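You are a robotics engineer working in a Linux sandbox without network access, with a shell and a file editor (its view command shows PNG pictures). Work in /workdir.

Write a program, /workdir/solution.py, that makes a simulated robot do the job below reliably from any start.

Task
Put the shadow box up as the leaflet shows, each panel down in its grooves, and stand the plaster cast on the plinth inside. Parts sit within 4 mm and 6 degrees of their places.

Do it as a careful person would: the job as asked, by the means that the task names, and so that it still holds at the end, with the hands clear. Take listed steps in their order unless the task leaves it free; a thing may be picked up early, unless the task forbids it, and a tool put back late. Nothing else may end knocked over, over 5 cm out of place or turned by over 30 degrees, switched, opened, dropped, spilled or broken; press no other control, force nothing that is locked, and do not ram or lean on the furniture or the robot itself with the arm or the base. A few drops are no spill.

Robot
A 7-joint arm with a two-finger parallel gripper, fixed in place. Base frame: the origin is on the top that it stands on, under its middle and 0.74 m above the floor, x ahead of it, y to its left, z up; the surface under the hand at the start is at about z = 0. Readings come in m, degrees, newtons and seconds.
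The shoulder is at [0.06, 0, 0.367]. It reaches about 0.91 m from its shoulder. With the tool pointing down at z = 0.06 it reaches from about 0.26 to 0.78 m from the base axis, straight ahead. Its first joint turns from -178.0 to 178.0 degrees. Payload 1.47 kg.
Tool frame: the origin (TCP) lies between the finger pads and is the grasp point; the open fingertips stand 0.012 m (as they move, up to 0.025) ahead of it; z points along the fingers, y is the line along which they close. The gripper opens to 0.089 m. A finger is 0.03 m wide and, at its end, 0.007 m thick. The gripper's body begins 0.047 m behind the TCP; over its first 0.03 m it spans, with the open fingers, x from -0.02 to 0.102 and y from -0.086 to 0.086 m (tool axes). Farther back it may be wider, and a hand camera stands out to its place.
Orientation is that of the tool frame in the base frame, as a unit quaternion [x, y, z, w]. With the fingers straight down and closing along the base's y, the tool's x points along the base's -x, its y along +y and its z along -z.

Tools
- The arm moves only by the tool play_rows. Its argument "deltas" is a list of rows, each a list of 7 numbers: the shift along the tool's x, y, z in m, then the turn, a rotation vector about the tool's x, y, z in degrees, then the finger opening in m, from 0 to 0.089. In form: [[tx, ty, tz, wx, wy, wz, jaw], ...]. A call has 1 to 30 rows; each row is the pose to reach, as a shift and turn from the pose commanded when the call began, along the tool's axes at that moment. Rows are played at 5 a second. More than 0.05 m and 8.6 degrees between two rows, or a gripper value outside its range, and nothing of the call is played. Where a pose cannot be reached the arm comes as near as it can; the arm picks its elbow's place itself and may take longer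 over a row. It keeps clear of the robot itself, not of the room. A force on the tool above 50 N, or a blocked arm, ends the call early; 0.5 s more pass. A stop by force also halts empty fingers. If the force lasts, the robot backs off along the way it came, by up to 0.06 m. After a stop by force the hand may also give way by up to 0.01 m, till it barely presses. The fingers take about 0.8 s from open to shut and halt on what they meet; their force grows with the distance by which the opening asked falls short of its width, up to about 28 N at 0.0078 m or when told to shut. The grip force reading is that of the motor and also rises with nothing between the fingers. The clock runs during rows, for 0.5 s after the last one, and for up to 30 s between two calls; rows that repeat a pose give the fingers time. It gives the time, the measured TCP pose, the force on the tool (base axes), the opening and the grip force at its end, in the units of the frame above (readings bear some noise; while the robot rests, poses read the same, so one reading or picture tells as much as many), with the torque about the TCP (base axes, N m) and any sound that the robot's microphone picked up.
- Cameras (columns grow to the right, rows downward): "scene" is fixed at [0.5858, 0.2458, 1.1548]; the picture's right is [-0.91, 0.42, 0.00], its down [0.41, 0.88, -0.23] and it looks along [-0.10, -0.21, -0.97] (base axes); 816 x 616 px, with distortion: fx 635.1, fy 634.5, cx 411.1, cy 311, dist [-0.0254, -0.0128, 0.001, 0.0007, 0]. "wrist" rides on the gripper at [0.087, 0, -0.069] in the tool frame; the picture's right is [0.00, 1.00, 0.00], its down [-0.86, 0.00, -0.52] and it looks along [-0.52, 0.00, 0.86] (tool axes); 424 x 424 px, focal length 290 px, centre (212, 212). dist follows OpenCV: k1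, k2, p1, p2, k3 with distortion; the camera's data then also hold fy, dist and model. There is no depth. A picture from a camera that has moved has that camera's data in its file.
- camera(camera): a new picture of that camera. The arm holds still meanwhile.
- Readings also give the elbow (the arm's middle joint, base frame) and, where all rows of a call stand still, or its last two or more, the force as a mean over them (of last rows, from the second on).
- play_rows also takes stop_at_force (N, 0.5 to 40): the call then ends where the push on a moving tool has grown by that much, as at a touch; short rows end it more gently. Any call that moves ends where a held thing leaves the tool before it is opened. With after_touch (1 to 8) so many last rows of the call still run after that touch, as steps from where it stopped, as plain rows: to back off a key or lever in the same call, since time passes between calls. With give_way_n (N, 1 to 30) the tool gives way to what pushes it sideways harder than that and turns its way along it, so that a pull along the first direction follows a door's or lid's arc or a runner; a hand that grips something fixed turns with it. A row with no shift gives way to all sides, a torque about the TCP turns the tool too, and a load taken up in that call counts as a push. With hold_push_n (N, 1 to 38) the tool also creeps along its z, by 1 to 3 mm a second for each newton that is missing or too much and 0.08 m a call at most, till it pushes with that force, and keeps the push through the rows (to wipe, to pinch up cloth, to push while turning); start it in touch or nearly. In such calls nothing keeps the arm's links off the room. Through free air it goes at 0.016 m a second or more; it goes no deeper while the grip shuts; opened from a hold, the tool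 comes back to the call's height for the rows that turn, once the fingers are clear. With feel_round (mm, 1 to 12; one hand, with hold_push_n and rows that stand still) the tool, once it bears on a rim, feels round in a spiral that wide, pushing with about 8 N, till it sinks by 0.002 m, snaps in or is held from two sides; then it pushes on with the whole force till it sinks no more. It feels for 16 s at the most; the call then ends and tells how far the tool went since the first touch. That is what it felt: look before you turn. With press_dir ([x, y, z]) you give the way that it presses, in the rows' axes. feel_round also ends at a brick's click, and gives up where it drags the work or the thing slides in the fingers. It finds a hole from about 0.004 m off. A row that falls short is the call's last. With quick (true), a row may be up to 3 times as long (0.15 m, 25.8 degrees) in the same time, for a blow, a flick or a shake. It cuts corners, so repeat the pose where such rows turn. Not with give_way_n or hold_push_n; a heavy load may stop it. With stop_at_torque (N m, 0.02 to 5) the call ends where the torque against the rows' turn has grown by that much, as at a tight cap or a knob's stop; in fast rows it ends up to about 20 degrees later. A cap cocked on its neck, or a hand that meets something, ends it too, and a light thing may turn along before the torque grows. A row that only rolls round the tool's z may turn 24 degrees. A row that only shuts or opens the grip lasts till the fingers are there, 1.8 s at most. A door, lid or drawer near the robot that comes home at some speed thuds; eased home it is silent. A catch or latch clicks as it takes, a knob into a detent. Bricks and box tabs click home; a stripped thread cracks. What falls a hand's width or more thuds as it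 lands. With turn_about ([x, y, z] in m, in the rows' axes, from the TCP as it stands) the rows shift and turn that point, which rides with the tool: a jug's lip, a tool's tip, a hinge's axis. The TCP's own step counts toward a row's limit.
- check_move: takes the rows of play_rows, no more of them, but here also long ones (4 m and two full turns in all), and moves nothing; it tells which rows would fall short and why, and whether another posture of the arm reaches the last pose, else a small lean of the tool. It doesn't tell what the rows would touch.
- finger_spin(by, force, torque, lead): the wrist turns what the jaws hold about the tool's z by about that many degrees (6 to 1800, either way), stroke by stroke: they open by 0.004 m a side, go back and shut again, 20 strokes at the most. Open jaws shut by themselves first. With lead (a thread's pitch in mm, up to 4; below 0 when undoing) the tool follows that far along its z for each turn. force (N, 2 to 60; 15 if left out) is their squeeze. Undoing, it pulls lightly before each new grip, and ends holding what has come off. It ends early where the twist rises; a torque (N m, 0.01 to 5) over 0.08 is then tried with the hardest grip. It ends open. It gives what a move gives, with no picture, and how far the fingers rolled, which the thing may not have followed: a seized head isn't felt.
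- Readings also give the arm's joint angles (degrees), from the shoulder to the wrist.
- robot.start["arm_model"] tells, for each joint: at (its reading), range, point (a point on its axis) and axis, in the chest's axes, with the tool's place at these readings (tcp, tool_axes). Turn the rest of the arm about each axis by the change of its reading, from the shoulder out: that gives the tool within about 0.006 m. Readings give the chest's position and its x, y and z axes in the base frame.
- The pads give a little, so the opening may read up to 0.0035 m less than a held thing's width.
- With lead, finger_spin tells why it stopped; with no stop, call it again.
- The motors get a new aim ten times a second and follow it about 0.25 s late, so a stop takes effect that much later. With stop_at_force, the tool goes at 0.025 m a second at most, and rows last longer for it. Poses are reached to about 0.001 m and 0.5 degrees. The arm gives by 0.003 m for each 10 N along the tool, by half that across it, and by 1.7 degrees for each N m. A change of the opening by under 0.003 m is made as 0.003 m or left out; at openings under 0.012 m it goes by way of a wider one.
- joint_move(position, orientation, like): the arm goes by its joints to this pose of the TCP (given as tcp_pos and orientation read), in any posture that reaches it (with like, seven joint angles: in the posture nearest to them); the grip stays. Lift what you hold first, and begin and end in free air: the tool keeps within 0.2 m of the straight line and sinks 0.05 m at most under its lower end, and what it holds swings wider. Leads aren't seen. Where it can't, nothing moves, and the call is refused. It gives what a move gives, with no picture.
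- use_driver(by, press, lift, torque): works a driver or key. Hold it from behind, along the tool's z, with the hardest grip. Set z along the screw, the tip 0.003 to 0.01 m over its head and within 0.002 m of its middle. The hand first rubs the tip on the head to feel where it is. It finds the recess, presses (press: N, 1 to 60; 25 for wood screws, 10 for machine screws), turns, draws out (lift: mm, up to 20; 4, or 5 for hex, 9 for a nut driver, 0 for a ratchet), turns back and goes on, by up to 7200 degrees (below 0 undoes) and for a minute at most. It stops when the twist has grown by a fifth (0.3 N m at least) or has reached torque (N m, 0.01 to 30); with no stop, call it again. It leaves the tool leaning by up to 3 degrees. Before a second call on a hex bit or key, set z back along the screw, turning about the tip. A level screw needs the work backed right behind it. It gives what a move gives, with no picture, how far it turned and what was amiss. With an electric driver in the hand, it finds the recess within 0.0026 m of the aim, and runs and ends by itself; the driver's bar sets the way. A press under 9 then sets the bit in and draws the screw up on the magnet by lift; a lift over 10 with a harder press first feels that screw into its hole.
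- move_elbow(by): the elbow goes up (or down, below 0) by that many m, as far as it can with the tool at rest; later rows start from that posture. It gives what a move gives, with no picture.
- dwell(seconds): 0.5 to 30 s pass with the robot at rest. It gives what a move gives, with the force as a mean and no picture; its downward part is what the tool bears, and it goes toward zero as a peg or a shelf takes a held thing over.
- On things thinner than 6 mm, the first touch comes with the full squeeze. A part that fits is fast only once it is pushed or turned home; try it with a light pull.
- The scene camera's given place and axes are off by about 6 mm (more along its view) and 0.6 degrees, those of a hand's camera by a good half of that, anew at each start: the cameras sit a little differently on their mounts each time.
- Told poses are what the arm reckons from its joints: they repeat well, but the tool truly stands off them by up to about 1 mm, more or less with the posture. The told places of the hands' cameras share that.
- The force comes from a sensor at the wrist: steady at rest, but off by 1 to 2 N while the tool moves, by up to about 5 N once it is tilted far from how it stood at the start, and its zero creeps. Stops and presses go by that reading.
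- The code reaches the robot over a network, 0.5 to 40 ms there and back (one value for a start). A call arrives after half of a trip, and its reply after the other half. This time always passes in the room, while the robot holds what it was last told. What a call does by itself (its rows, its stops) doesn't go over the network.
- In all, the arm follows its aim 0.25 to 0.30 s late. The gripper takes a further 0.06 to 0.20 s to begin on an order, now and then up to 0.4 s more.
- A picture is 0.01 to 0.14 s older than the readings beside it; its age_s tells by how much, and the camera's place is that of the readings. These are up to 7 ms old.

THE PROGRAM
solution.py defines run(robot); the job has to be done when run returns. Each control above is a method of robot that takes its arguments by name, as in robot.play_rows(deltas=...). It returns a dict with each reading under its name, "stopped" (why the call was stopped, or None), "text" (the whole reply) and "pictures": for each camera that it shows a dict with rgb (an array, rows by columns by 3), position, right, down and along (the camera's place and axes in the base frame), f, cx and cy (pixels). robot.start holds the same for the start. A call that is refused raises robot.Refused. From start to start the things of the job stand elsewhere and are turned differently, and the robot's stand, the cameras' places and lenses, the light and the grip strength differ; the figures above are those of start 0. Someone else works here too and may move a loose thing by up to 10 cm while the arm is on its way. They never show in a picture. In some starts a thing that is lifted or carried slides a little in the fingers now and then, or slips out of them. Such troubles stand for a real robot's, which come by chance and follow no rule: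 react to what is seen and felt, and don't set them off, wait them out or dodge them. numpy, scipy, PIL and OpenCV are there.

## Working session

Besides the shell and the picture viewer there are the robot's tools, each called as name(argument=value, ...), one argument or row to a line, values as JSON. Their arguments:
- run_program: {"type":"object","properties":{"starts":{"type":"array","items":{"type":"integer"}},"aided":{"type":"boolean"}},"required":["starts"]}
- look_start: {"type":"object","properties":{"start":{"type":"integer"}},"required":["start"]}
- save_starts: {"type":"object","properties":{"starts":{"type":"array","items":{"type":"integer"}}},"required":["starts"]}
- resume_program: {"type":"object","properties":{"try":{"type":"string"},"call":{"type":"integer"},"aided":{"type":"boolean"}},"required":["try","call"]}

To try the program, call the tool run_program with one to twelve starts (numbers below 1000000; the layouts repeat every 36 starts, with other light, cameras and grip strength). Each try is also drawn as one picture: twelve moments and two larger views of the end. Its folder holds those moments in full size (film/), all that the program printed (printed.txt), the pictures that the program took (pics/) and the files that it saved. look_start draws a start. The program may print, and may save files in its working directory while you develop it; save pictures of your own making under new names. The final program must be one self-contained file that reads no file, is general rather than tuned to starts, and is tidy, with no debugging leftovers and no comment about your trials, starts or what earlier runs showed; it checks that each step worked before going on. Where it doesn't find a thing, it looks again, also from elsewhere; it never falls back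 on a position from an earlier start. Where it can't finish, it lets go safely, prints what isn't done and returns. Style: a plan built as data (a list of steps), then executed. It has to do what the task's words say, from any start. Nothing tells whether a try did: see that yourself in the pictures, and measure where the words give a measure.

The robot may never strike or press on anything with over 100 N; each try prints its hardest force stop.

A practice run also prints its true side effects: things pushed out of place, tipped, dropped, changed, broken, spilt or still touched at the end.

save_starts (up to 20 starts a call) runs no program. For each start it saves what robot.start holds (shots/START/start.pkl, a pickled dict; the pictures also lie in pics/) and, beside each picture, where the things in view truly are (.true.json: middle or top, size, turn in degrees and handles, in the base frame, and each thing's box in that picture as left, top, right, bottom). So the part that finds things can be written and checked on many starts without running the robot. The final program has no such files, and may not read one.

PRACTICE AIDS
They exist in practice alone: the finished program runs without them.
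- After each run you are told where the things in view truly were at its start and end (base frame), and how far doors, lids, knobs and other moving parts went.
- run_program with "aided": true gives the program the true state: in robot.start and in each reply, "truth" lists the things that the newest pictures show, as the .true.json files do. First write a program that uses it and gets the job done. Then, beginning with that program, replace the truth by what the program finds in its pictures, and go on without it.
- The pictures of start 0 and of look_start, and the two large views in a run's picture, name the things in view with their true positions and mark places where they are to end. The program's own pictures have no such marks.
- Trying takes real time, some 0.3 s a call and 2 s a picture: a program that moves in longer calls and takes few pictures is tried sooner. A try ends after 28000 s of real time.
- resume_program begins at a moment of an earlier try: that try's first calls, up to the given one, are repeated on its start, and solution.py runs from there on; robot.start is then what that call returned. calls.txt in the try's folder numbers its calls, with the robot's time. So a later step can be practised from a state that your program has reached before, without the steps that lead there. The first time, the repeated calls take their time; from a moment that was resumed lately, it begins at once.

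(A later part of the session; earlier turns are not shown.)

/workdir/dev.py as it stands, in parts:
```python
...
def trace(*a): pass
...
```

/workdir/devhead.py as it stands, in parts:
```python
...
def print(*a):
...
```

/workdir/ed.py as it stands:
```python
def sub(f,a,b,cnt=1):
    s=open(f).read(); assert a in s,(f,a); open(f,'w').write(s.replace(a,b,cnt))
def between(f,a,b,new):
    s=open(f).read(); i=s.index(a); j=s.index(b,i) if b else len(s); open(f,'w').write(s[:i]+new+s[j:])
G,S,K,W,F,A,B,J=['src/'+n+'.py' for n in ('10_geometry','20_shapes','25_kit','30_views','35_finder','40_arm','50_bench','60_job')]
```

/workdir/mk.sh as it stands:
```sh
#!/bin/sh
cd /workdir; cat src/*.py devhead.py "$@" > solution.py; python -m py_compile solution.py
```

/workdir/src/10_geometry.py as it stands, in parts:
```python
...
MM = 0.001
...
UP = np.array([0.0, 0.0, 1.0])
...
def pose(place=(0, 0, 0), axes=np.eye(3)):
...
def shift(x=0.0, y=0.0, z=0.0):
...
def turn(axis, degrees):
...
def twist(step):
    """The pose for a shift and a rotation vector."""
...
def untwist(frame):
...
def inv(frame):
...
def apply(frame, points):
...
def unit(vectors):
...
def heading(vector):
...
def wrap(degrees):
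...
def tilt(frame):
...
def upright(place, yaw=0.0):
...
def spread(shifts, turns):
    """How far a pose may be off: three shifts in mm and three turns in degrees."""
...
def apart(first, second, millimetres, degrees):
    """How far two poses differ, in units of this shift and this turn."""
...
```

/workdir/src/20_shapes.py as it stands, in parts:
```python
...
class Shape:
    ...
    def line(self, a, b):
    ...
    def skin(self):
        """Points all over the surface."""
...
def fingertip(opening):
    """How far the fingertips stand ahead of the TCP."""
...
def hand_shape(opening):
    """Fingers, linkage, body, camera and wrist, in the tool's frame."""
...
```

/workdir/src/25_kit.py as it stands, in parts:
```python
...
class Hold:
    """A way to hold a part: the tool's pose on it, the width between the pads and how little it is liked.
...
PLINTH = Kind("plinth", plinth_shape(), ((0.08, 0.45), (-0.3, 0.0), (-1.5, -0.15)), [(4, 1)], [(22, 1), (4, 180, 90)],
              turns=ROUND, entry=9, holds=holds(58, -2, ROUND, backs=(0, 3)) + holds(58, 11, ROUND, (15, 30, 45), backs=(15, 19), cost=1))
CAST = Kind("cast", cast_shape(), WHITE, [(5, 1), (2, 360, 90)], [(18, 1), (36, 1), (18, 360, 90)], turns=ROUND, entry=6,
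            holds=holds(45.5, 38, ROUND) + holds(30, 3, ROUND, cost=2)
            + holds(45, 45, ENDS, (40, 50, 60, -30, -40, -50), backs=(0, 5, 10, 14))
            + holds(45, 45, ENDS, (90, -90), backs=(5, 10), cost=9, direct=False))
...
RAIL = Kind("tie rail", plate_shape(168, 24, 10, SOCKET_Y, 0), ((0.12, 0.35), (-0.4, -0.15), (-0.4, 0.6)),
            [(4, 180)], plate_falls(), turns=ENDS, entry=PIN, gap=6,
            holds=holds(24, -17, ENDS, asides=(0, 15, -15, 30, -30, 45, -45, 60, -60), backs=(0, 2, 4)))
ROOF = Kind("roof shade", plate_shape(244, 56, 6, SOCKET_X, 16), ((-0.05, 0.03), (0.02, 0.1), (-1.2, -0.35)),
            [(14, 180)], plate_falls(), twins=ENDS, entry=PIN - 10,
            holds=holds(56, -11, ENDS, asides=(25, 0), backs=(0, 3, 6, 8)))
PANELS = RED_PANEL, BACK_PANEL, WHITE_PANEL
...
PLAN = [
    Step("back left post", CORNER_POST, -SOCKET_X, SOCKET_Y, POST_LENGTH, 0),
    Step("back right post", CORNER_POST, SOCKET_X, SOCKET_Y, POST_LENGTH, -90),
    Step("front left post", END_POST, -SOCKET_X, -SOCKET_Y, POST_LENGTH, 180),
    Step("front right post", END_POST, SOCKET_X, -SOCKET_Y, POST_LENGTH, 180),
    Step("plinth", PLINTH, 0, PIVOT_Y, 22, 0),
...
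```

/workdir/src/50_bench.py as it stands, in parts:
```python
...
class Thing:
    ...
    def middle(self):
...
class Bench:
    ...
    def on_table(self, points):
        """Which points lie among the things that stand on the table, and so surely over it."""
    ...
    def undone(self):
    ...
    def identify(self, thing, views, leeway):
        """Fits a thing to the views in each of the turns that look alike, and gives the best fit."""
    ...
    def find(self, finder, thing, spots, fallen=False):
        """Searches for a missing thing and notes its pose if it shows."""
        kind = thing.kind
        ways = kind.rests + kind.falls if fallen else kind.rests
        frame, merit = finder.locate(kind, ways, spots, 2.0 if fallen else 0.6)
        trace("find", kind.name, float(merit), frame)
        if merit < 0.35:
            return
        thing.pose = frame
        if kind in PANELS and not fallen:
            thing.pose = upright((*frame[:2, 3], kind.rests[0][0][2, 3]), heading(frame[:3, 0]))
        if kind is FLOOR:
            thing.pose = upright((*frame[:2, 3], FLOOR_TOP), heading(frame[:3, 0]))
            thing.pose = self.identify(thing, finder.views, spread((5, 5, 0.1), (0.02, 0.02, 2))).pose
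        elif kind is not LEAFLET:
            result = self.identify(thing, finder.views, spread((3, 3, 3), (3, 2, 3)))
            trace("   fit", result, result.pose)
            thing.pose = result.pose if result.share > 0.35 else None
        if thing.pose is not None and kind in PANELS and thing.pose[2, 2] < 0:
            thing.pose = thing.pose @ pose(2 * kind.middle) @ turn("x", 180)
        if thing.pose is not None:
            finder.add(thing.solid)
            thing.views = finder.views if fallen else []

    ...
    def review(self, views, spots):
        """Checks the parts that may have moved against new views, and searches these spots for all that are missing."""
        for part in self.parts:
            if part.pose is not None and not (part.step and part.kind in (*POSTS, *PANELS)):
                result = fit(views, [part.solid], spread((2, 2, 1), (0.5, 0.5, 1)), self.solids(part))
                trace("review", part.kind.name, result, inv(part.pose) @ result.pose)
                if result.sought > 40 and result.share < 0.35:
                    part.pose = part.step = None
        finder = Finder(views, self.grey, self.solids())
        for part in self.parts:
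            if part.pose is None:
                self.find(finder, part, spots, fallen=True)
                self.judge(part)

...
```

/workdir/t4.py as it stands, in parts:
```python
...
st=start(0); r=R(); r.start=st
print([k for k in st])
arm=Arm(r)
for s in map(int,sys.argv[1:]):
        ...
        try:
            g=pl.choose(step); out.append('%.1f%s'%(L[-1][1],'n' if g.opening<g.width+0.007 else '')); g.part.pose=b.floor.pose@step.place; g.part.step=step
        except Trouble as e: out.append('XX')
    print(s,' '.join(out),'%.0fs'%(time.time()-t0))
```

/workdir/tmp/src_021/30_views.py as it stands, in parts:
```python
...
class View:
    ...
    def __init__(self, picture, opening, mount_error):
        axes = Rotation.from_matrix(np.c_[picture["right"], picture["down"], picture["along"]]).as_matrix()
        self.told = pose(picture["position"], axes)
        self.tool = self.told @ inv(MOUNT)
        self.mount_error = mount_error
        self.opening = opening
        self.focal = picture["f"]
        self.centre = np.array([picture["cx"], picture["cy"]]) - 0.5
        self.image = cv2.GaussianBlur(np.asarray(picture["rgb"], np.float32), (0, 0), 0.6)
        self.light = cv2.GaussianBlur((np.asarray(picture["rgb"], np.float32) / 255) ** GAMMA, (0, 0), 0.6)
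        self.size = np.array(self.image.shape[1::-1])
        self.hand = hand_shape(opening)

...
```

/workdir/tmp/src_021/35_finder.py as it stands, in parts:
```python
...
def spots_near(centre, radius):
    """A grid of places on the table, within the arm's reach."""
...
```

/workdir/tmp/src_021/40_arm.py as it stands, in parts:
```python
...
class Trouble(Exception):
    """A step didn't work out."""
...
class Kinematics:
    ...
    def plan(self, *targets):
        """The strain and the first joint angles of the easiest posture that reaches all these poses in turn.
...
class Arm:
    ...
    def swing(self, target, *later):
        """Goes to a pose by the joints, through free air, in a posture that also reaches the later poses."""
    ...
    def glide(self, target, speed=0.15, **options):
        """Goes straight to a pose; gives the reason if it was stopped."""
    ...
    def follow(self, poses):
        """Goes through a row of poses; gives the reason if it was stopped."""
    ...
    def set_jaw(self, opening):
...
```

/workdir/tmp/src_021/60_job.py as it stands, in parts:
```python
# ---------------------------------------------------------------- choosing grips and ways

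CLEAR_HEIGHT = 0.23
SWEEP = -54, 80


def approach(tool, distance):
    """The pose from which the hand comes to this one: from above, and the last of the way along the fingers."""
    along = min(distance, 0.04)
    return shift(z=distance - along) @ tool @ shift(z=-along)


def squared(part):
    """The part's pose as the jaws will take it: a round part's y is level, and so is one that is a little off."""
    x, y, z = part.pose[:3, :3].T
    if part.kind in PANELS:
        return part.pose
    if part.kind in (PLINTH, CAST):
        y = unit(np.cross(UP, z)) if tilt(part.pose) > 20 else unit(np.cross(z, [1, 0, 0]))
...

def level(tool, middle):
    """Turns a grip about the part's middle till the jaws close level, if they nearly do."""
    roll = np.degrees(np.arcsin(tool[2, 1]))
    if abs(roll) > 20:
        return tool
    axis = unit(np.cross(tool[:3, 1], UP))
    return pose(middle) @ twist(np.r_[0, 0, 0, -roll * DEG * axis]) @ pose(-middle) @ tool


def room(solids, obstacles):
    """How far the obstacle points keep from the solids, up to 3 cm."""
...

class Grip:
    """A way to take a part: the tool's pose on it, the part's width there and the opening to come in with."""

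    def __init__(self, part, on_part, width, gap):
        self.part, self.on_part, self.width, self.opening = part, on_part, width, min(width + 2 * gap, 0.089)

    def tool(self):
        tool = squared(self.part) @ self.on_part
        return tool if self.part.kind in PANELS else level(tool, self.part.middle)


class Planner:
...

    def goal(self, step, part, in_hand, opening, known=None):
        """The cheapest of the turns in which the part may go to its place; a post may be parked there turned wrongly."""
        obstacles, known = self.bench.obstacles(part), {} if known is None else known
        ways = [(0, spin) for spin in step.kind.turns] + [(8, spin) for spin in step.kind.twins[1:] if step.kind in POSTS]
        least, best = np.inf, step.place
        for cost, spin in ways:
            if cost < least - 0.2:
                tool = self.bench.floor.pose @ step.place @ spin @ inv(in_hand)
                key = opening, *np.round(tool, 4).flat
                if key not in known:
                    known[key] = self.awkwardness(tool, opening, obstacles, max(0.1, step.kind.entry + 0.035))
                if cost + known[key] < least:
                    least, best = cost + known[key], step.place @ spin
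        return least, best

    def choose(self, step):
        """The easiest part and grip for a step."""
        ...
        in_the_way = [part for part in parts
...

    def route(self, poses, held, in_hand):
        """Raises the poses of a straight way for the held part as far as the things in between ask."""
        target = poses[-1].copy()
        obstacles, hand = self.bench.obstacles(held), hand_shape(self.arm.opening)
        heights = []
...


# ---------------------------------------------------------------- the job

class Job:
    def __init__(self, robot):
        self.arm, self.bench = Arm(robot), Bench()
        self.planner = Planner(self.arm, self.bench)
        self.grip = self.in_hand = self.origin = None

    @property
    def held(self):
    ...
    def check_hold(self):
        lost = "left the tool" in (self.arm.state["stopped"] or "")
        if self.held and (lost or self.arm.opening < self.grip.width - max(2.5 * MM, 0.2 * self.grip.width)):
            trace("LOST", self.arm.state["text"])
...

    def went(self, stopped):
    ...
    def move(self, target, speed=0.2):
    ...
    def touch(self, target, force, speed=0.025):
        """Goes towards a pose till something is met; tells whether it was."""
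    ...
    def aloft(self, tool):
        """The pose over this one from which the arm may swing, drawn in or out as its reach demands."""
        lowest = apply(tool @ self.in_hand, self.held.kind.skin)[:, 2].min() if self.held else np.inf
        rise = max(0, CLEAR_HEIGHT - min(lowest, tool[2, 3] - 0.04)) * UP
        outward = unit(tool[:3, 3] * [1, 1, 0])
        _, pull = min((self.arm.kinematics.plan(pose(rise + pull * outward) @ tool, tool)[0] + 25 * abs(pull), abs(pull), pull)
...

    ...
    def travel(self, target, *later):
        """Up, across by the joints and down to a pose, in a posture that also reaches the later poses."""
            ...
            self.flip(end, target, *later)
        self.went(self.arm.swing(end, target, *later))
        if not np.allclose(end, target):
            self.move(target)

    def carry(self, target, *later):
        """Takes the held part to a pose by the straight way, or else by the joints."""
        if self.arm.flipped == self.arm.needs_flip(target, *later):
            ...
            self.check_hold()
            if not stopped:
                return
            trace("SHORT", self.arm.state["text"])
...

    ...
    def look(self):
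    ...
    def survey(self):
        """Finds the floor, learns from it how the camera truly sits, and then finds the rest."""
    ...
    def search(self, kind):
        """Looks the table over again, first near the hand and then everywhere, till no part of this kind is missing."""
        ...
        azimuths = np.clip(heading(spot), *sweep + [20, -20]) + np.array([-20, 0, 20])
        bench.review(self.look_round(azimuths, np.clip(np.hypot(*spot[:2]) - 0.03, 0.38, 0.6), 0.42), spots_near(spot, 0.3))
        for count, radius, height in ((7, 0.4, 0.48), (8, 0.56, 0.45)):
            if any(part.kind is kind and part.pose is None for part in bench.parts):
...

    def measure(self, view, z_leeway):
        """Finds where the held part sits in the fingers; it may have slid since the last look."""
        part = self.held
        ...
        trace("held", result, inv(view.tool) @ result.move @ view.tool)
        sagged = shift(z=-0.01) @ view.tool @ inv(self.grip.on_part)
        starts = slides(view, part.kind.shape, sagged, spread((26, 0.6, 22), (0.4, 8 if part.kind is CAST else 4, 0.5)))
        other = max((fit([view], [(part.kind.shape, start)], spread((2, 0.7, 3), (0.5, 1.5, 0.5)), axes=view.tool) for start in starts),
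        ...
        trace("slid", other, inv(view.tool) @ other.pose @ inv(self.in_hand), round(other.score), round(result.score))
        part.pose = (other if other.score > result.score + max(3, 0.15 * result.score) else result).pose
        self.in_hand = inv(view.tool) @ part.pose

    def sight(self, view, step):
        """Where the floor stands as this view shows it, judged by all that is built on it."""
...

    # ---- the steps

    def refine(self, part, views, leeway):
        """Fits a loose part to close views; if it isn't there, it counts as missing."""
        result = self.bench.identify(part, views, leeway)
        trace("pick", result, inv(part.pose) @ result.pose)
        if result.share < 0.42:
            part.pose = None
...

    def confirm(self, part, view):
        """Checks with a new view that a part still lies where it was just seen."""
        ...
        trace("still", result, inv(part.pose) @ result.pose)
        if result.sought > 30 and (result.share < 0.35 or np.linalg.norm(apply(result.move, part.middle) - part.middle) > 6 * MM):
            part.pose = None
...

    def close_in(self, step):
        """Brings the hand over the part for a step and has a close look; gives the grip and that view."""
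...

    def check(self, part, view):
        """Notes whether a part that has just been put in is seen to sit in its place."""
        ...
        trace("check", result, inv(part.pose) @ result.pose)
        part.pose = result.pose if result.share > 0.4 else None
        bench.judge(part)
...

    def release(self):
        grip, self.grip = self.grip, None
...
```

```bash
cd /workdir && export OMP_NUM_THREADS=1 OPENBLAS_NUM_THREADS=1 && grep -h "check" runs/019_start{76,77,53}/trace.txt | awk '{printf "%s/%s ",$5,$7}'; echo; python - <<'E'
old=open('src/60_job.py').read()
def part(a,b): return old[old.index(a):old.index(b)]
planner='''# ---------------------------------------------------------------- choosing grips and ways

def approach(tool, distance):
    """The pose from which the hand comes to this one: from above, and the last of the way along the fingers."""
    along = min(distance, 0.065)
    return shift(z=distance - along) @ tool @ shift(z=-along)


def squared(part):
    """The part's pose as the jaws will take it: a round part's y is level."""
    if part.kind not in (PLINTH, CAST):
        return part.pose
    z = part.pose[:3, 2]
    y = unit(np.cross(UP, z)) if tilt(part.pose) > 20 else unit(np.cross(z, [1, 0, 0]))
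    return pose(part.pose[:3, 3], np.c_[np.cross(y, z), y, z])


'''+part('def level(','class Grip:')+'''def settled(kind, frame):
    """The pose with the same axes in which a thing rests on the table at the origin."""
    frame = pose(axes=frame[:3, :3]) @ pose(-kind.middle)
    return shift(z=-apply(frame, kind.skin)[:, 2].min()) @ frame


class Grip:
    """A hold on a particular part, with the opening to come in with."""

    def __init__(self, part, hold, gap):
        self.part, self.hold, self.opening = part, hold, min(hold.span + 2 * gap, 0.089)

    def tool(self):
        tool = squared(self.part) @ self.hold.way_in
        return tool if self.part.kind in PANELS else level(tool, self.part.middle)


class Planner:
    def __init__(self, arm, bench):
        self.arm, self.bench = arm, bench
        self.failed = []

    def awkwardness(self, tool, opening, obstacles, rise=0.11):
        """The cost of bringing the tool to this pose; infinite if it can't be done."""
        hand = hand_shape(round(opening, 3))
        corners = apply(tool, hand.corners)
        if tool[2, 2] > -0.4 or (corners[:, 2] - self.bench.ground(corners)).min() < 0.5 * MM:
            return np.inf
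        obstacles, least = obstacles[np.linalg.norm(obstacles[:, :2] - tool[:2, 3], axis=1) < 0.3], np.inf
        for back in (0, 0.015, 0.03, 0.05, 0.075, 0.11):
            least = min(least, room([(hand, approach(tool, back))], obstacles))
            if least < 0.7 * MM:
                return np.inf
        return self.arm.kinematics.plan(approach(tool, rise), tool)[0] + 3 * max(0, 1 - least / 0.012) ** 2

    def rate(self, part, hold, obstacles):
        """The cost of taking a part like this, with the fingers coming in closer to it where there is little room."""
        for extra, gap in enumerate((part.kind.gap, (part.kind.gap + 2.5 * MM) / 2, 2.5 * MM)):
            grip = Grip(part, hold, gap)
            tool = grip.tool()
            cost = self.awkwardness(tool, grip.opening, obstacles) + extra * 0.7
            if np.isfinite(cost):
                break
        if np.isfinite(cost) and room([(hand_shape(round(grip.opening, 3)), hold.way_in)], part.kind.skin) < 0.5 * MM:
            cost = np.inf
        return cost + 3 * sum(apart(other, tool, 15, 25) < 1 for other in self.failed), grip

'''+part('    def goal(','    def choose(').replace('max(0.1, step','max(0.11, step')+'''    def choose(self, step, parts):
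        """The easiest grip on one of these parts for a step, if there is any."""
        least, best = np.inf, None
        for part in parts:
            obstacles, known = self.bench.obstacles(part), {}
            for hold in step.kind.holds:
                if hold.cost > least - 0.2:
                    break
                cost, grip = self.rate(part, hold, obstacles)
                cost += hold.cost
                if cost < least - 0.2 and hold.direct:
                    cost += self.goal(step, part, inv(hold.on_part), grip.opening, known)[0]
                if cost < least - 0.2:
                    least, best = cost, grip
        trace("choose", float(least), best and best.hold.way_in, best and best.opening, best and best.hold.direct)
        return best

    def berth(self, part, stance, opening, needs):
        """A free place nearby where a part can be set down in this stance and one tool pose of each group reached."""
        bench, here = self.bench, self.arm.tool[:3, 3]
        obstacles = bench.obstacles(part)
        flat = cKDTree(obstacles[:, :2])
        footprint = np.unique(np.round(apply(stance, part.kind.skin) * [1, 1, 0] / 0.012), axis=0) * 0.012
        spots = spots_near(here, 0.5)[::7]
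        spots = spots[abs(np.hypot(*spots.T) - 0.48) < 0.17]
        places = []
        for yaw in range(0, 360, 20):
            points = np.c_[spots, np.zeros(len(spots))][:, None] + apply(turn("z", yaw), footprint)
            clearance = np.minimum(flat.query(points[..., :2], distance_upper_bound=0.08)[0].min(1), 0.08)
            ground = bench.ground(points.reshape(-1, 3)).reshape(len(spots), -1)
            for i in np.nonzero((clearance > 0.02) & bench.on_table(points).all(1) & (np.ptp(ground, axis=1) == 0))[0]:
                place = upright((*spots[i], ground[i, 0]), yaw) @ stance
                twisting = abs(wrap(heading((place @ needs[0][0])[:3, 1]) - heading(self.arm.tool[:3, 1])))
                places.append((5 * np.linalg.norm(spots[i] - here[:2]) + 20 * (0.08 - clearance) + twisting / 150, place))
        least, best = np.inf, None
        for cost, place in sorted(places, key=lambda way: way[0])[:900:3]:
            for tools in needs:
                if cost < least - 0.3:
                    cost += min(self.awkwardness(place @ tool, opening, obstacles) for tool in tools)
            if cost < least - 0.3:
                least, best = cost, place
        trace("berth", float(least), best, len(places))
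        if best is None:
            raise Trouble(f"there is no room to set the {part.kind.name} down")
        return best

    def clearing(self, part):
        """A short way along which a part can be dragged so that it has more room, and the tool's pose on top of it."""
        bench, (shape, frame) = self.bench, part.solid
        heights = apply(frame, part.kind.skin)[:, 2]
        obstacles = bench.obstacles(part)
        beside = obstacles[obstacles[:, 2] > heights.min() + 3 * MM]
        now, ways = room([part.solid], beside), []
        for length, way in itertools.product((0.025, 0.045), (turn("z", yaw)[:3, 0] for yaw in range(0, 360, 20))):
            rooms = [room([(shape, pose(share * length * way) @ frame)], beside) for share in (0.2, 0.5, 1)]
            if min(rooms) > min(now, 4 * MM) - MM and bench.on_table(part.middle + length * way):
                ways.append((rooms[-1] + 0.2 * rooms[1] - 0.05 * length, length * way))
        top = (*part.middle[:2], heights.max() + fingertip(0))
        for _, way in sorted(ways, key=lambda way: -way[0])[:6]:
            cost, tool = min(((sum(self.awkwardness(pose(share * way) @ tool, 0, obstacles) for share in (0, 1)), tool)
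                              for tool in (hand_pose(top, yaw) for yaw in range(0, 360, 30))), key=lambda way: way[0])
            if np.isfinite(cost):
                return tool, way
        raise Trouble(f"there is no way to take the {part.kind.name}")

'''+part('    def route(','# ---------------------------------------------------------------- the job').replace('hand_shape(self.arm.opening)','hand_shape(round(self.arm.opening, 3))')
job='''# ---------------------------------------------------------------- the job

CLEAR_HEIGHT = 0.23
SWEEP = -54, 80
NUDGES = (0, 0), (0, 0), (0, 0), (1, 0), (-1, 0), (0, 1), (0, -1)


'''+part('class Job:','    # ---- the steps')
job=job.replace("self.grip.width - max(2.5 * MM, 0.2 * self.grip.width)","0.8 * self.grip.hold.width - 1.7 * MM")
job=job.replace('''        lowest = apply(tool @ self.in_hand, self.held.kind.skin)[:, 2].min() if self.held else np.inf
        rise = max(0, CLEAR_HEIGHT - min(lowest, tool[2, 3] - 0.04)) * UP
''','''        points = np.r_[hand_shape(0.089).corners, [0.04 * UP], apply(self.in_hand, self.held.kind.skin) if self.held else np.zeros((0, 3))]
        rise = max(0, CLEAR_HEIGHT - apply(tool, points)[:, 2].min()) * UP
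''')
job=job.replace('''        self.went(self.arm.swing(end, target, *later))
''','''        try:
            self.went(self.arm.swing(end, target, *later))
        except Refusal:
            trace("REFUSED", end)
            self.went(self.arm.follow(self.arm.line(end, target, *later)))
''')
job=job.replace("0.38, 0.6), 0.42)","0.42, 0.6), 0.46)").replace("(7, 0.4, 0.48)","(7, 0.42, 0.5)")
job=job.replace("inv(self.grip.on_part)","inv(self.grip.hold.on_part)").replace("sagged = shift(z=-0.01)","sagged = shift(z=-0.014)").replace("spread((26, 0.6, 22)","spread((26, 0.6, 26)")
job=job.replace('''        part.pose = (other if other.score > result.score + max(3, 0.15 * result.score) else result).pose
        self.in_hand = inv(view.tool) @ part.pose
''','''        result = other if other.score > result.score + max(3, 0.15 * result.score) else result
        part.pose, self.in_hand = result.pose, inv(view.tool) @ result.pose
        return result.share > 0.5
''').replace('''it may have slid since the last look."""''','''it may have slid. Tells whether it was made out well."""''')
job+='''    # ---- taking parts

'''+part('    def refine(','    def close_in(').replace("self.bench.identify(part, views, leeway)","self.bench.identify(part, part.views + views, leeway)").replace("result.share < 0.42","result.share < 0.4")+'''    def candidates(self, step):
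        """The loose parts that would do for a step; one that stands wrongly in the step's place comes first."""
        parts = [part for part in self.bench.parts if part.kind is step.kind and not part.step and part.pose is not None]
        place = apply(self.bench.floor.pose @ step.place, step.kind.middle)
        return [part for part in parts if np.linalg.norm(part.middle - place) < 0.02] or parts

    def close_in(self, step):
        """Brings the hand over a part for a step and has a close look; gives the grip, if there is any, and that view."""
        grip = self.planner.choose(step, self.candidates(step))
        for _ in range(4):
            if grip is None:
                break
            self.arm.jaw = min(0.089, grip.opening + 0.02)
            over = approach(grip.tool(), 0.11)
            self.travel(over, grip.tool())
            part, before, view = grip.part, grip.part.pose, self.look()
            self.confirm(part, view, 0.02)
            self.refine(part, [view], spread((5, 5, 2), (2, 2, 5)))
            cost, grip = self.planner.rate(part, grip.hold, self.bench.obstacles(part))
            if apart(before, part.pose, 15, 15) > 1 or not np.isfinite(cost):
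                grip = self.planner.choose(step, self.candidates(step))
            if grip and grip.part is part and apart(over, approach(grip.tool(), 0.11), 30, 20) < 1:
                self.move(approach(grip.tool(), 0.11))
                return grip, view
        return None, None

    def pick(self, grip, first):
        """Takes a part after a second, closer look and lifts it a little."""
        arm, part, hold = self.arm, grip.part, grip.hold
        arm.jaw = grip.opening
        self.went(arm.follow([approach(grip.tool(), 0.065), approach(grip.tool(), hold.clear)]))
        second = self.look()
        self.confirm(part, second)
        self.refine(part, [first, second], spread((2, 2, 2), (1, 1, 1)))
        tool = grip.tool()
        self.planner.failed.append(tool)
        self.move(approach(tool, hold.clear))
        if self.touch(tool, 7) and np.linalg.norm(arm.tool[:3, 3] - tool[:3, 3]) > 4 * MM:
            trace("met", untwist(inv(arm.tool) @ tool)[:3] / MM, arm.state["force"])
            self.withdraw(grip.opening)
            raise Trouble(f"the fingers met something on their way to the {part.kind.name}")
        if part.kind in (RAIL, ROOF):
            self.confirm(part, self.look())
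        arm.set_jaw(0)
        trace("grip", arm.opening, arm.state["force"])
        if not hold.width - 3.5 * MM < arm.opening < hold.span + 3.5 * MM or arm.opening < 2 * MM:
            self.withdraw(grip.opening)
            part.pose = None
            raise Trouble(f"the fingers missed the {part.kind.name}")
        self.planner.failed.pop()
        slip = untwist(inv(arm.tool) @ squared(part) @ hold.way_in) * [1, 0, 1, 0, 1, 0]
        self.grip, self.in_hand, self.origin, part.views = grip, twist(slip) @ inv(hold.on_part), arm.aim, []
        if hold.span > hold.width:
            self.move(part.pose @ hold.raised, 0.05)
        self.move(shift(z=0.03) @ arm.aim, 0.04)

    def drag(self, part):
        """Draws a part out of a tight spot with the fingertips on top of it."""
        arm, (tool, way) = self.arm, self.planner.clearing(part)
        trace("drag", tool, way / MM)
        arm.jaw = 0
        self.travel(shift(z=0.1) @ tool, tool)
        view = self.look()
        self.confirm(part, view, 0.02)
        before = part.middle
        self.refine(part, [view], spread((4, 4, 2), (2, 2, 4)))
        tool = pose(part.middle - before) @ tool
        self.move(shift(z=0.015) @ tool)
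        if self.touch(pose((*tool[:2, 3], part.middle[2] + 0.02), tool[:3, :3]), 4, 0.015):
            arm.glide(pose(way) @ arm.aim, 0.025, hold_push_n=4)
            part.pose, part.views = pose((arm.tool[:3, 3] - tool[:3, 3]) * [1, 1, 0]) @ part.pose, []
        self.move(shift(z=0.1) @ arm.aim)
        self.refine(part, [self.look()], spread((6, 6, 2), (2, 2, 8)))

    # ---- putting parts down

    def withdraw(self, opening):
        """Opens the jaws and draws the hand back."""
        self.grip = None
        self.arm.set_jaw(opening)
        self.went(self.arm.follow([self.arm.aim @ shift(z=-0.015 * i) for i in range(1, 5)] + [approach(self.arm.aim, 0.09)]))

    def set_down(self, tool):
        """Carries the held part to where the tool has this pose and lowers it till it rests."""
        self.carry(shift(z=0.06) @ tool, tool)
        self.touch(shift(z=-0.02) @ tool, 5)
        self.held.pose = self.arm.tool @ self.in_hand
        trace("set down", untwist(inv(self.arm.tool) @ tool)[:3] / MM)

    def put_back(self):
        opening = self.grip.opening
        self.set_down(self.origin)
        self.withdraw(opening)

    def shift_grip(self, stance, hold):
        """Stands the held panel on the table and moves the opened jaws along it to another hold."""
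        arm, part, gap = self.arm, self.held, 6 * MM
        place = self.planner.berth(part, settled(part.kind, stance), 0.016, [[inv(self.in_hand)], [hold.on_part]])
        self.set_down(place @ inv(self.in_hand))
        self.grip, part.pose = None, place
        arm.set_jaw(hold.width + 2 * gap)
        tool, top = place @ hold.on_part, apply(place, part.kind.skin)[:, 2].max()
        yaw = heading(tool[:3, 1]) + 90
        self.move(hand_pose((*arm.aim[:2, 3], top - 0.02), yaw), 0.04)
        self.move(hand_pose(tool[:3, 3], yaw), 0.06)
        self.move(tool, 0.04)
        arm.set_jaw(0)
        self.grip, self.in_hand, self.origin = Grip(part, hold, part.kind.gap), inv(hold.on_part), arm.aim
        trace("shifted", arm.opening)
        self.move(shift(z=0.03) @ arm.aim, 0.04)

    def regrip_panel(self):
        """Brings the jaws to the usual hold on a panel's top edge, by way of a corner if they are on a side."""
        tool, end = inv(self.in_hand), self.held.kind.skin[:, 0].max()
        side, facing = np.sign(tool[0, 3]), -np.sign(tool[1, 1])
        if tool[2, 2] > -0.45 or tool[2, 3] < -0.04:
            corner = hand_pose((side * (end - 0.02), 0, -0.02), 90 - 90 * facing, -45 * side * facing)
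            self.shift_grip(turn("y", -90 * side), Hold(corner, 4, 0, direct=False))
        self.shift_grip(np.eye(4), next(hold for hold in self.held.kind.holds if hold.on_part[1, 1] * facing < 0))

    def lay_aside(self, step):
        """Lays the held part down where it can be taken with a hold that brings it into its place."""
        part, opening = self.held, self.grip.opening
        stance = settled(part.kind, hand_pose((0, 0, 0), 0) @ inv(self.grip.hold.on_part))
        later = [hold.on_part for hold in part.kind.holds if hold.direct and (stance @ hold.on_part)[2, 2] < -0.6
                 and apply(stance @ hold.on_part, hand_shape(opening).corners)[:, 2].min() > MM
                 and np.isfinite(self.planner.goal(step, part, inv(hold.on_part), opening)[0])]
        place = self.planner.berth(part, stance, opening, [[self.grip.hold.on_part], later[:3] or [self.grip.hold.on_part]])
        self.set_down(place @ inv(self.in_hand))
        self.withdraw(opening)

    def seat(self, step):
        """Lowers the held part into its place by sight and touch, lets go and checks how it sits."""
        kind, arm, bench, part = step.kind, self.arm, self.bench, self.held
        foot = np.array([0, 0, kind.skin[:, 2].min()])
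        z_leeway, place = 0.5 if kind is CAST else 2, None
        for attempt, (dx, dy) in enumerate(NUDGES):
            go = self.carry if place is None else lambda target, _: self.move(target, 0.08)
            if place is None:
                _, place = self.planner.goal(step, part, self.in_hand, self.grip.opening)
            aside = pose(-0.04 * unit(place[:3, 3] * [1, 1, 0])) if kind in PANELS else np.eye(4)
            go(shift(z=kind.entry + 0.038) @ bench.floor.pose @ aside @ place @ inv(self.in_hand), bench.floor.pose @ place @ inv(self.in_hand))
            view = self.look()
            well_seen = self.measure(view, z_leeway)
            if kind in PANELS:
                slid = abs(untwist(self.in_hand @ self.grip.hold.on_part)) > spread((20, 5, 6), (3, 2.5, 3))
                if slid.any() or not well_seen or attempt == 3:
                    trace("SLID", well_seen, self.in_hand @ self.grip.hold.on_part)
                    self.in_hand, place = shift(x=self.in_hand[0, 3] + (self.in_hand[0, 0] * 0)) @ pose(inv(self.grip.hold.on_part)[:3, 3] * [0, 1, 1], self.grip.hold.on_part[:3, :3].T), None
                    self.regrip_panel()
                    continue
            floor = self.sight(view, step)
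            goal = floor @ place @ shift(dx * MM, dy * MM)
            home = goal @ inv(self.in_hand)
            self.move(shift(z=kind.entry + 0.025) @ home, 0.08)
            for height, force, speed in ((kind.entry + 0.006, 5, 0.025), (max(-0.002, kind.entry - 0.008), 4, 0.01), (-0.008, 6, 0.025)):
                blocked = self.touch(shift(z=height) @ home, force, speed)
                miss = apply(arm.tool @ self.in_hand, foot) - apply(goal, foot)
                trace("down", miss / MM, arm.state["force"], blocked)
                if blocked:
                    break
            if miss[2] < 0.4 * kind.entry + 0.5 * MM:
                part.pose = floor @ place
                self.withdraw(self.grip.opening)
                return self.check(part, self.look())
            z_leeway = 2
            if abs(miss[2] - kind.entry) < 0.008 and kind is not CAST:
                self.in_hand = inv(arm.tool) @ shift(z=kind.entry + 0.3 * MM - miss[2]) @ arm.tool @ self.in_hand
                z_leeway = 0.1
            self.move(shift(z=max(0.02, kind.entry + 0.025 - miss[2])) @ arm.aim, 0.05)
        raise Trouble(f"the {kind.name} doesn't go into its place")

'''+part('    def check(','    def release(').replace("result.share > 0.4","result.share > 0.35")+'''    # ---- the plan

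    def tackle(self, step):
        """Does the next thing that a step needs."""
        if self.held and self.held.kind in PANELS:
            self.regrip_panel()
        elif self.held:
            return self.put_back()
        elif any(part.kind is step.kind and part.pose is None for part in self.bench.parts):
            return self.search(step.kind)
        else:
            grip, view = self.close_in(step)
            if grip is None:
                return self.drag(self.candidates(step)[0])
            self.pick(grip, view)
            if not grip.hold.direct:
                if step.kind not in PANELS:
                    return self.lay_aside(step)
                self.regrip_panel()
        self.seat(step)

    def work(self):
        """Carries out the plan; a step that didn't work out is tried again."""
        tries = dict.fromkeys(PLAN, 0)
        while self.bench.undone():
            step = self.bench.undone()[0]
            tries[step] += 1
            if tries[step] > 12:
                raise Trouble(f"the {step.name} couldn't be fitted")
            print("==", step.name)
            try:
                self.tackle(step)
            except Trouble as trouble:
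                print(f"{step.name}: {trouble}")

    def stand_clear(self):
        """Puts back what is still held and raises the hand."""
        try:
            if self.held:
                self.put_back()
            self.move(self.aloft(shift(z=0.04) @ self.arm.aim))
        except Trouble as trouble:
            print(f"while letting go: {trouble}")


def run(robot):
    job = Job(robot)
    try:
        job.survey()
        job.work()
    except Trouble as trouble:
        print(f"stopped: {trouble}")
    job.stand_clear()
    for step in job.bench.undone():
        print(f"not done: {step.name}")
'''
job=job.replace("def confirm(self, part, view):","def confirm(self, part, view, tolerance=0.006):").replace("- part.middle) > 6 * MM)","- part.middle) > tolerance)").replace("(result.share < 0.35 or","(result.share < 0.3 or")
job=job.replace("self.in_hand, place = shift(x=self.in_hand[0, 3] + (self.in_hand[0, 0] * 0)) @ pose(inv(self.grip.hold.on_part)[:3, 3] * [0, 1, 1], self.grip.hold.on_part[:3, :3].T), None",
 "self.in_hand, place = shift(x=np.clip(slide[0], -0.015, 0.015) * well_seen) @ inv(self.grip.hold.on_part), None")
job=job.replace('''                slid = abs(untwist(self.in_hand @ self.grip.hold.on_part)) > spread((20, 5, 6), (3, 2.5, 3))
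                if slid.any() or''','''                slide = untwist(self.in_hand @ self.grip.hold.on_part)
                if (abs(slide) > spread((20, 5, 6), (3, 2.5, 3))).any() or''')
open('src/60_planner.py','w').write(planner); open('src/70_job.py','w').write(job)
import os; os.remove('src/60_job.py')
from ed import *
sub(A,'''        if not stopped:
            self.aim = twist''','''        if "hold_push_n" in options:
            self.aim = self.tool
        elif not stopped:
            self.aim = twist''')
sub(B,"result.sought > 40 and","result.sought > 18 and")
sub(W,"self.hand = hand_shape(opening)","self.hand = hand_shape(round(opening, 3))")
E
sed -i "s/'60_job')\]/'70_job')]; P='src\/60_planner.py'/" ed.py
python - <<'E'
s=open('/workdir/t4.py').read()
s=s.replace("g=pl.choose(step); out.append('%.1f%s'%(L[-1][1],'n' if g.opening<g.width+0.007 else ''))","g=pl.choose(step,[p for p in b.parts if p.kind is step.kind and not p.step and p.pose is not None]); out.append('%.1f%s'%(L[-1][1],'n' if g.opening<g.hold.width+0.007 else ''))").replace("except Trouble as e","except (Trouble,AttributeError) as e").replace("print([k for k in st])\n","")
open('/workdir/t4.py','w').write(s)
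E
./mk.sh; nproc; (for l in "0 1 10 14" "16 17 19" "22 24 30" "8 33 34"; do timeout 500 python -u t4.py $l & done; wait)
```

```text
0.82/137 0.84/65 0.88/92 0.92/80 0.80/128 0.87/121 0.50/138 0.73/91 0.60/92 0.96/156 0.93/160 0.86/224 0.80/90 0.76/102 0.91/90 0.78/80 0.70/129 0.84/121 0.50/140 0.54/94 0.72/94 0.93/163 0.93/167 0.86/233 0.92/97 0.80/87 0.88/94 0.88/98 0.85/143 0.97/100 0.50/141 0.49/92 0.64/92 0.95/159 
1
8 0.0 0.8 0.0 0.0 0.6 2.1 0.0 0.5 1.4 0.5 0.0 0.0 5s
22 0.0 1.0 0.0 3.1 0.6 0.2 0.0 0.0 3.9 0.1 2.5 0.0 6s
0 2.6 1.9 0.0 0.7 0.6 0.0 0.0 0.0 0.6 0.0 0.0 0.0 8s
16 3.0 0.2 0.6 0.0 0.6 0.4 0.0 2.4 0.7 2.0 1.6 0.0 9s
1 0.0 1.3 0.0 0.7 0.6 0.0 0.0 0.0 0.0 0.0 5.5 0.0 9s
17 2.7 2.4 0.0 0.7 0.6 XX 0.0 0.9 0.3 0.7 4.9 0.0 9s
33 0.7 3.3 0.0 1.2 2.2 3.8 0.0 0.4 0.9 0.0 0.7 0.0 14s
24 0.0 3.0 0.0 4.0 2.6 5.8 0.0 0.6 7.9 1.3 7.1 0.0 22s
19 3.8 0.6 0.9 0.0 0.6 0.0 0.0 3.8 0.8 2.6 3.5 0.0 12s
34 3.8 1.4 0.0 0.4 0.6 2.1 0.0 1.0 0.4 1.2 0.9 0.0 11s
10 2.7 0.0 2.6 0.0 0.7 0.0 0.0 6.2 0.0 5.3 0.0 0.0 15s
30 0.0 1.1 0.0 3.6 0.9 0.6 0.0 0.0 4.3 0.0 3.4 0.0 6s
14 0.0 1.0 1.3 0.6 0.6 0.0 0.0 0.1 0.7 0.0 4.3 1.8 6s
```

```bash
cd /workdir; ls; ls src; wc -l src/*.py devhead.py solution.py; cat mk.sh; cat ed.py; cat devhead.py
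```

```text
__pycache__
cam.py
dev.py
devhead.py
ed.py
exp1.py
exp2.py
exp3.py
exp4.py
exp5.py
exp6.py
exphead.py
lib0.py
mk.sh
mont.py
pics
runs
shots
solution.py
src
start0
t1.py
t2.py
t3.py
t3.sh
t4.py
t5.py
t6.py
t7.py
t8.py
tmp
tr.py
truthfind.py
10_geometry.py
20_shapes.py
25_kit.py
30_views.py
35_finder.py
40_arm.py
50_bench.py
60_planner.py
70_job.py
    83 src/10_geometry.py
   186 src/20_shapes.py
   196 src/25_kit.py
   258 src/30_views.py
   159 src/35_finder.py
   189 src/40_arm.py
   165 src/50_bench.py
   182 src/60_planner.py
   436 src/70_job.py
    48 devhead.py
  1902 solution.py
  3804 total
#!/bin/sh
cd /workdir; cat src/*.py devhead.py "$@" > solution.py; python -m py_compile solution.py
def sub(f,a,b,cnt=1):
    s=open(f).read(); assert a in s,(f,a); open(f,'w').write(s.replace(a,b,cnt))
def between(f,a,b,new):
    s=open(f).read(); i=s.index(a); j=s.index(b,i) if b else len(s); open(f,'w').write(s[:i]+new+s[j:])
G,S,K,W,F,A,B,J=['src/'+n+'.py' for n in ('10_geometry','20_shapes','25_kit','30_views','35_finder','40_arm','50_bench','70_job')]; P='src/60_planner.py'


import pickle
np.set_printoptions(precision=2,suppress=True,linewidth=200)
_U=spread((1,1,1),(1,1,1))
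_N=[0]; _ARM=[None]
def trace(tag,*a):
    out=[]
    for x in a:
        if isinstance(x,Fit): out.append('share %.2f sup %d'%(x.share,x.sought))
        elif isinstance(x,np.ndarray) and x.shape==(4,4): out.append(str(untwist(x)/_U).replace('  ',' ').replace('  ',' ').replace('  ',' '))
        elif isinstance(x,float): out.append('%.4f'%x)
        else: out.append(str(x).replace('\n','; ')[:330])
    with open('trace.txt','a') as f: _print('  t%.0f v%d %s:'%(_ARM[0].state['time_s'] if _ARM[0] else 0,_N[0]-1,tag),*out,file=f)
import builtins; _print=builtins.print
def print(*a):
    with open('trace.txt','a') as f: _print(*a,file=f)
    if a[0]!='==': _print(*a)
_init=Arm.__init__
def _i(self,robot): _init(self,_Rob(robot)); _ARM[0]=self
Arm.__init__=_i
def _look(self):
    r=self.robot.camera(camera="wrist"); p=r["pictures"]["wrist"]
    v=View(p,self.opening,self.mount_error); ch=v.tool[:3,3]-self.tool[:3,3]; self.bias,self.aim=self.bias+ch,pose(ch)@self.aim
    q={k:w for k,w in p.items() if k!='rgb'}; q['png']=cv2.imencode('.png',np.asarray(p['rgb']))[1]
    J=_JOB[0]
    pickle.dump(dict(pic=q,opening=self.opening,me=self.mount_error.copy(),truth=r.get('truth'),t=self.state['time_s'],
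        parts=[(a.kind.name,a.pose,a.step is not None,a is J.held) for a in J.bench.others()],grey=J.bench.grey,boards=J.bench.boards,in_hand=J.in_hand),open('v%03d.pkl'%_N[0],'wb')); _N[0]+=1
    T=r.get('truth')
    if T and J.held:
        k=J.held.kind; P=v.tool@J.in_hand; c=apply(P,(k.skin.max(0)+k.skin.min(0))/2)
        t=min(T,key=lambda t:np.linalg.norm(c-t['centre'])); trace('TRUTH',t['name'],(apply(inv(v.tool),t['centre'])-apply(inv(v.tool),c))/MM,t['tilt'])
    return v
Arm.look=_look
_LOG=[]
class _Rob:
    def __init__(s,r): s.r=r; s.start=r.start; s.Refused=r.Refused
    def __getattr__(s,n):
        def f(**k):
            x=getattr(s.r,n)(**k)
            if n!='camera':
                _LOG.append((n,k,{a:b for a,b in x.items() if a not in('pictures','truth')})); pickle.dump(_LOG[-1],open('log.pkl','ab'))
            return x
        return f

_JOB=[None]; _ji=Job.__init__
def _j(self,robot): _ji(self,robot); _JOB[0]=self
Job.__init__=_j
```

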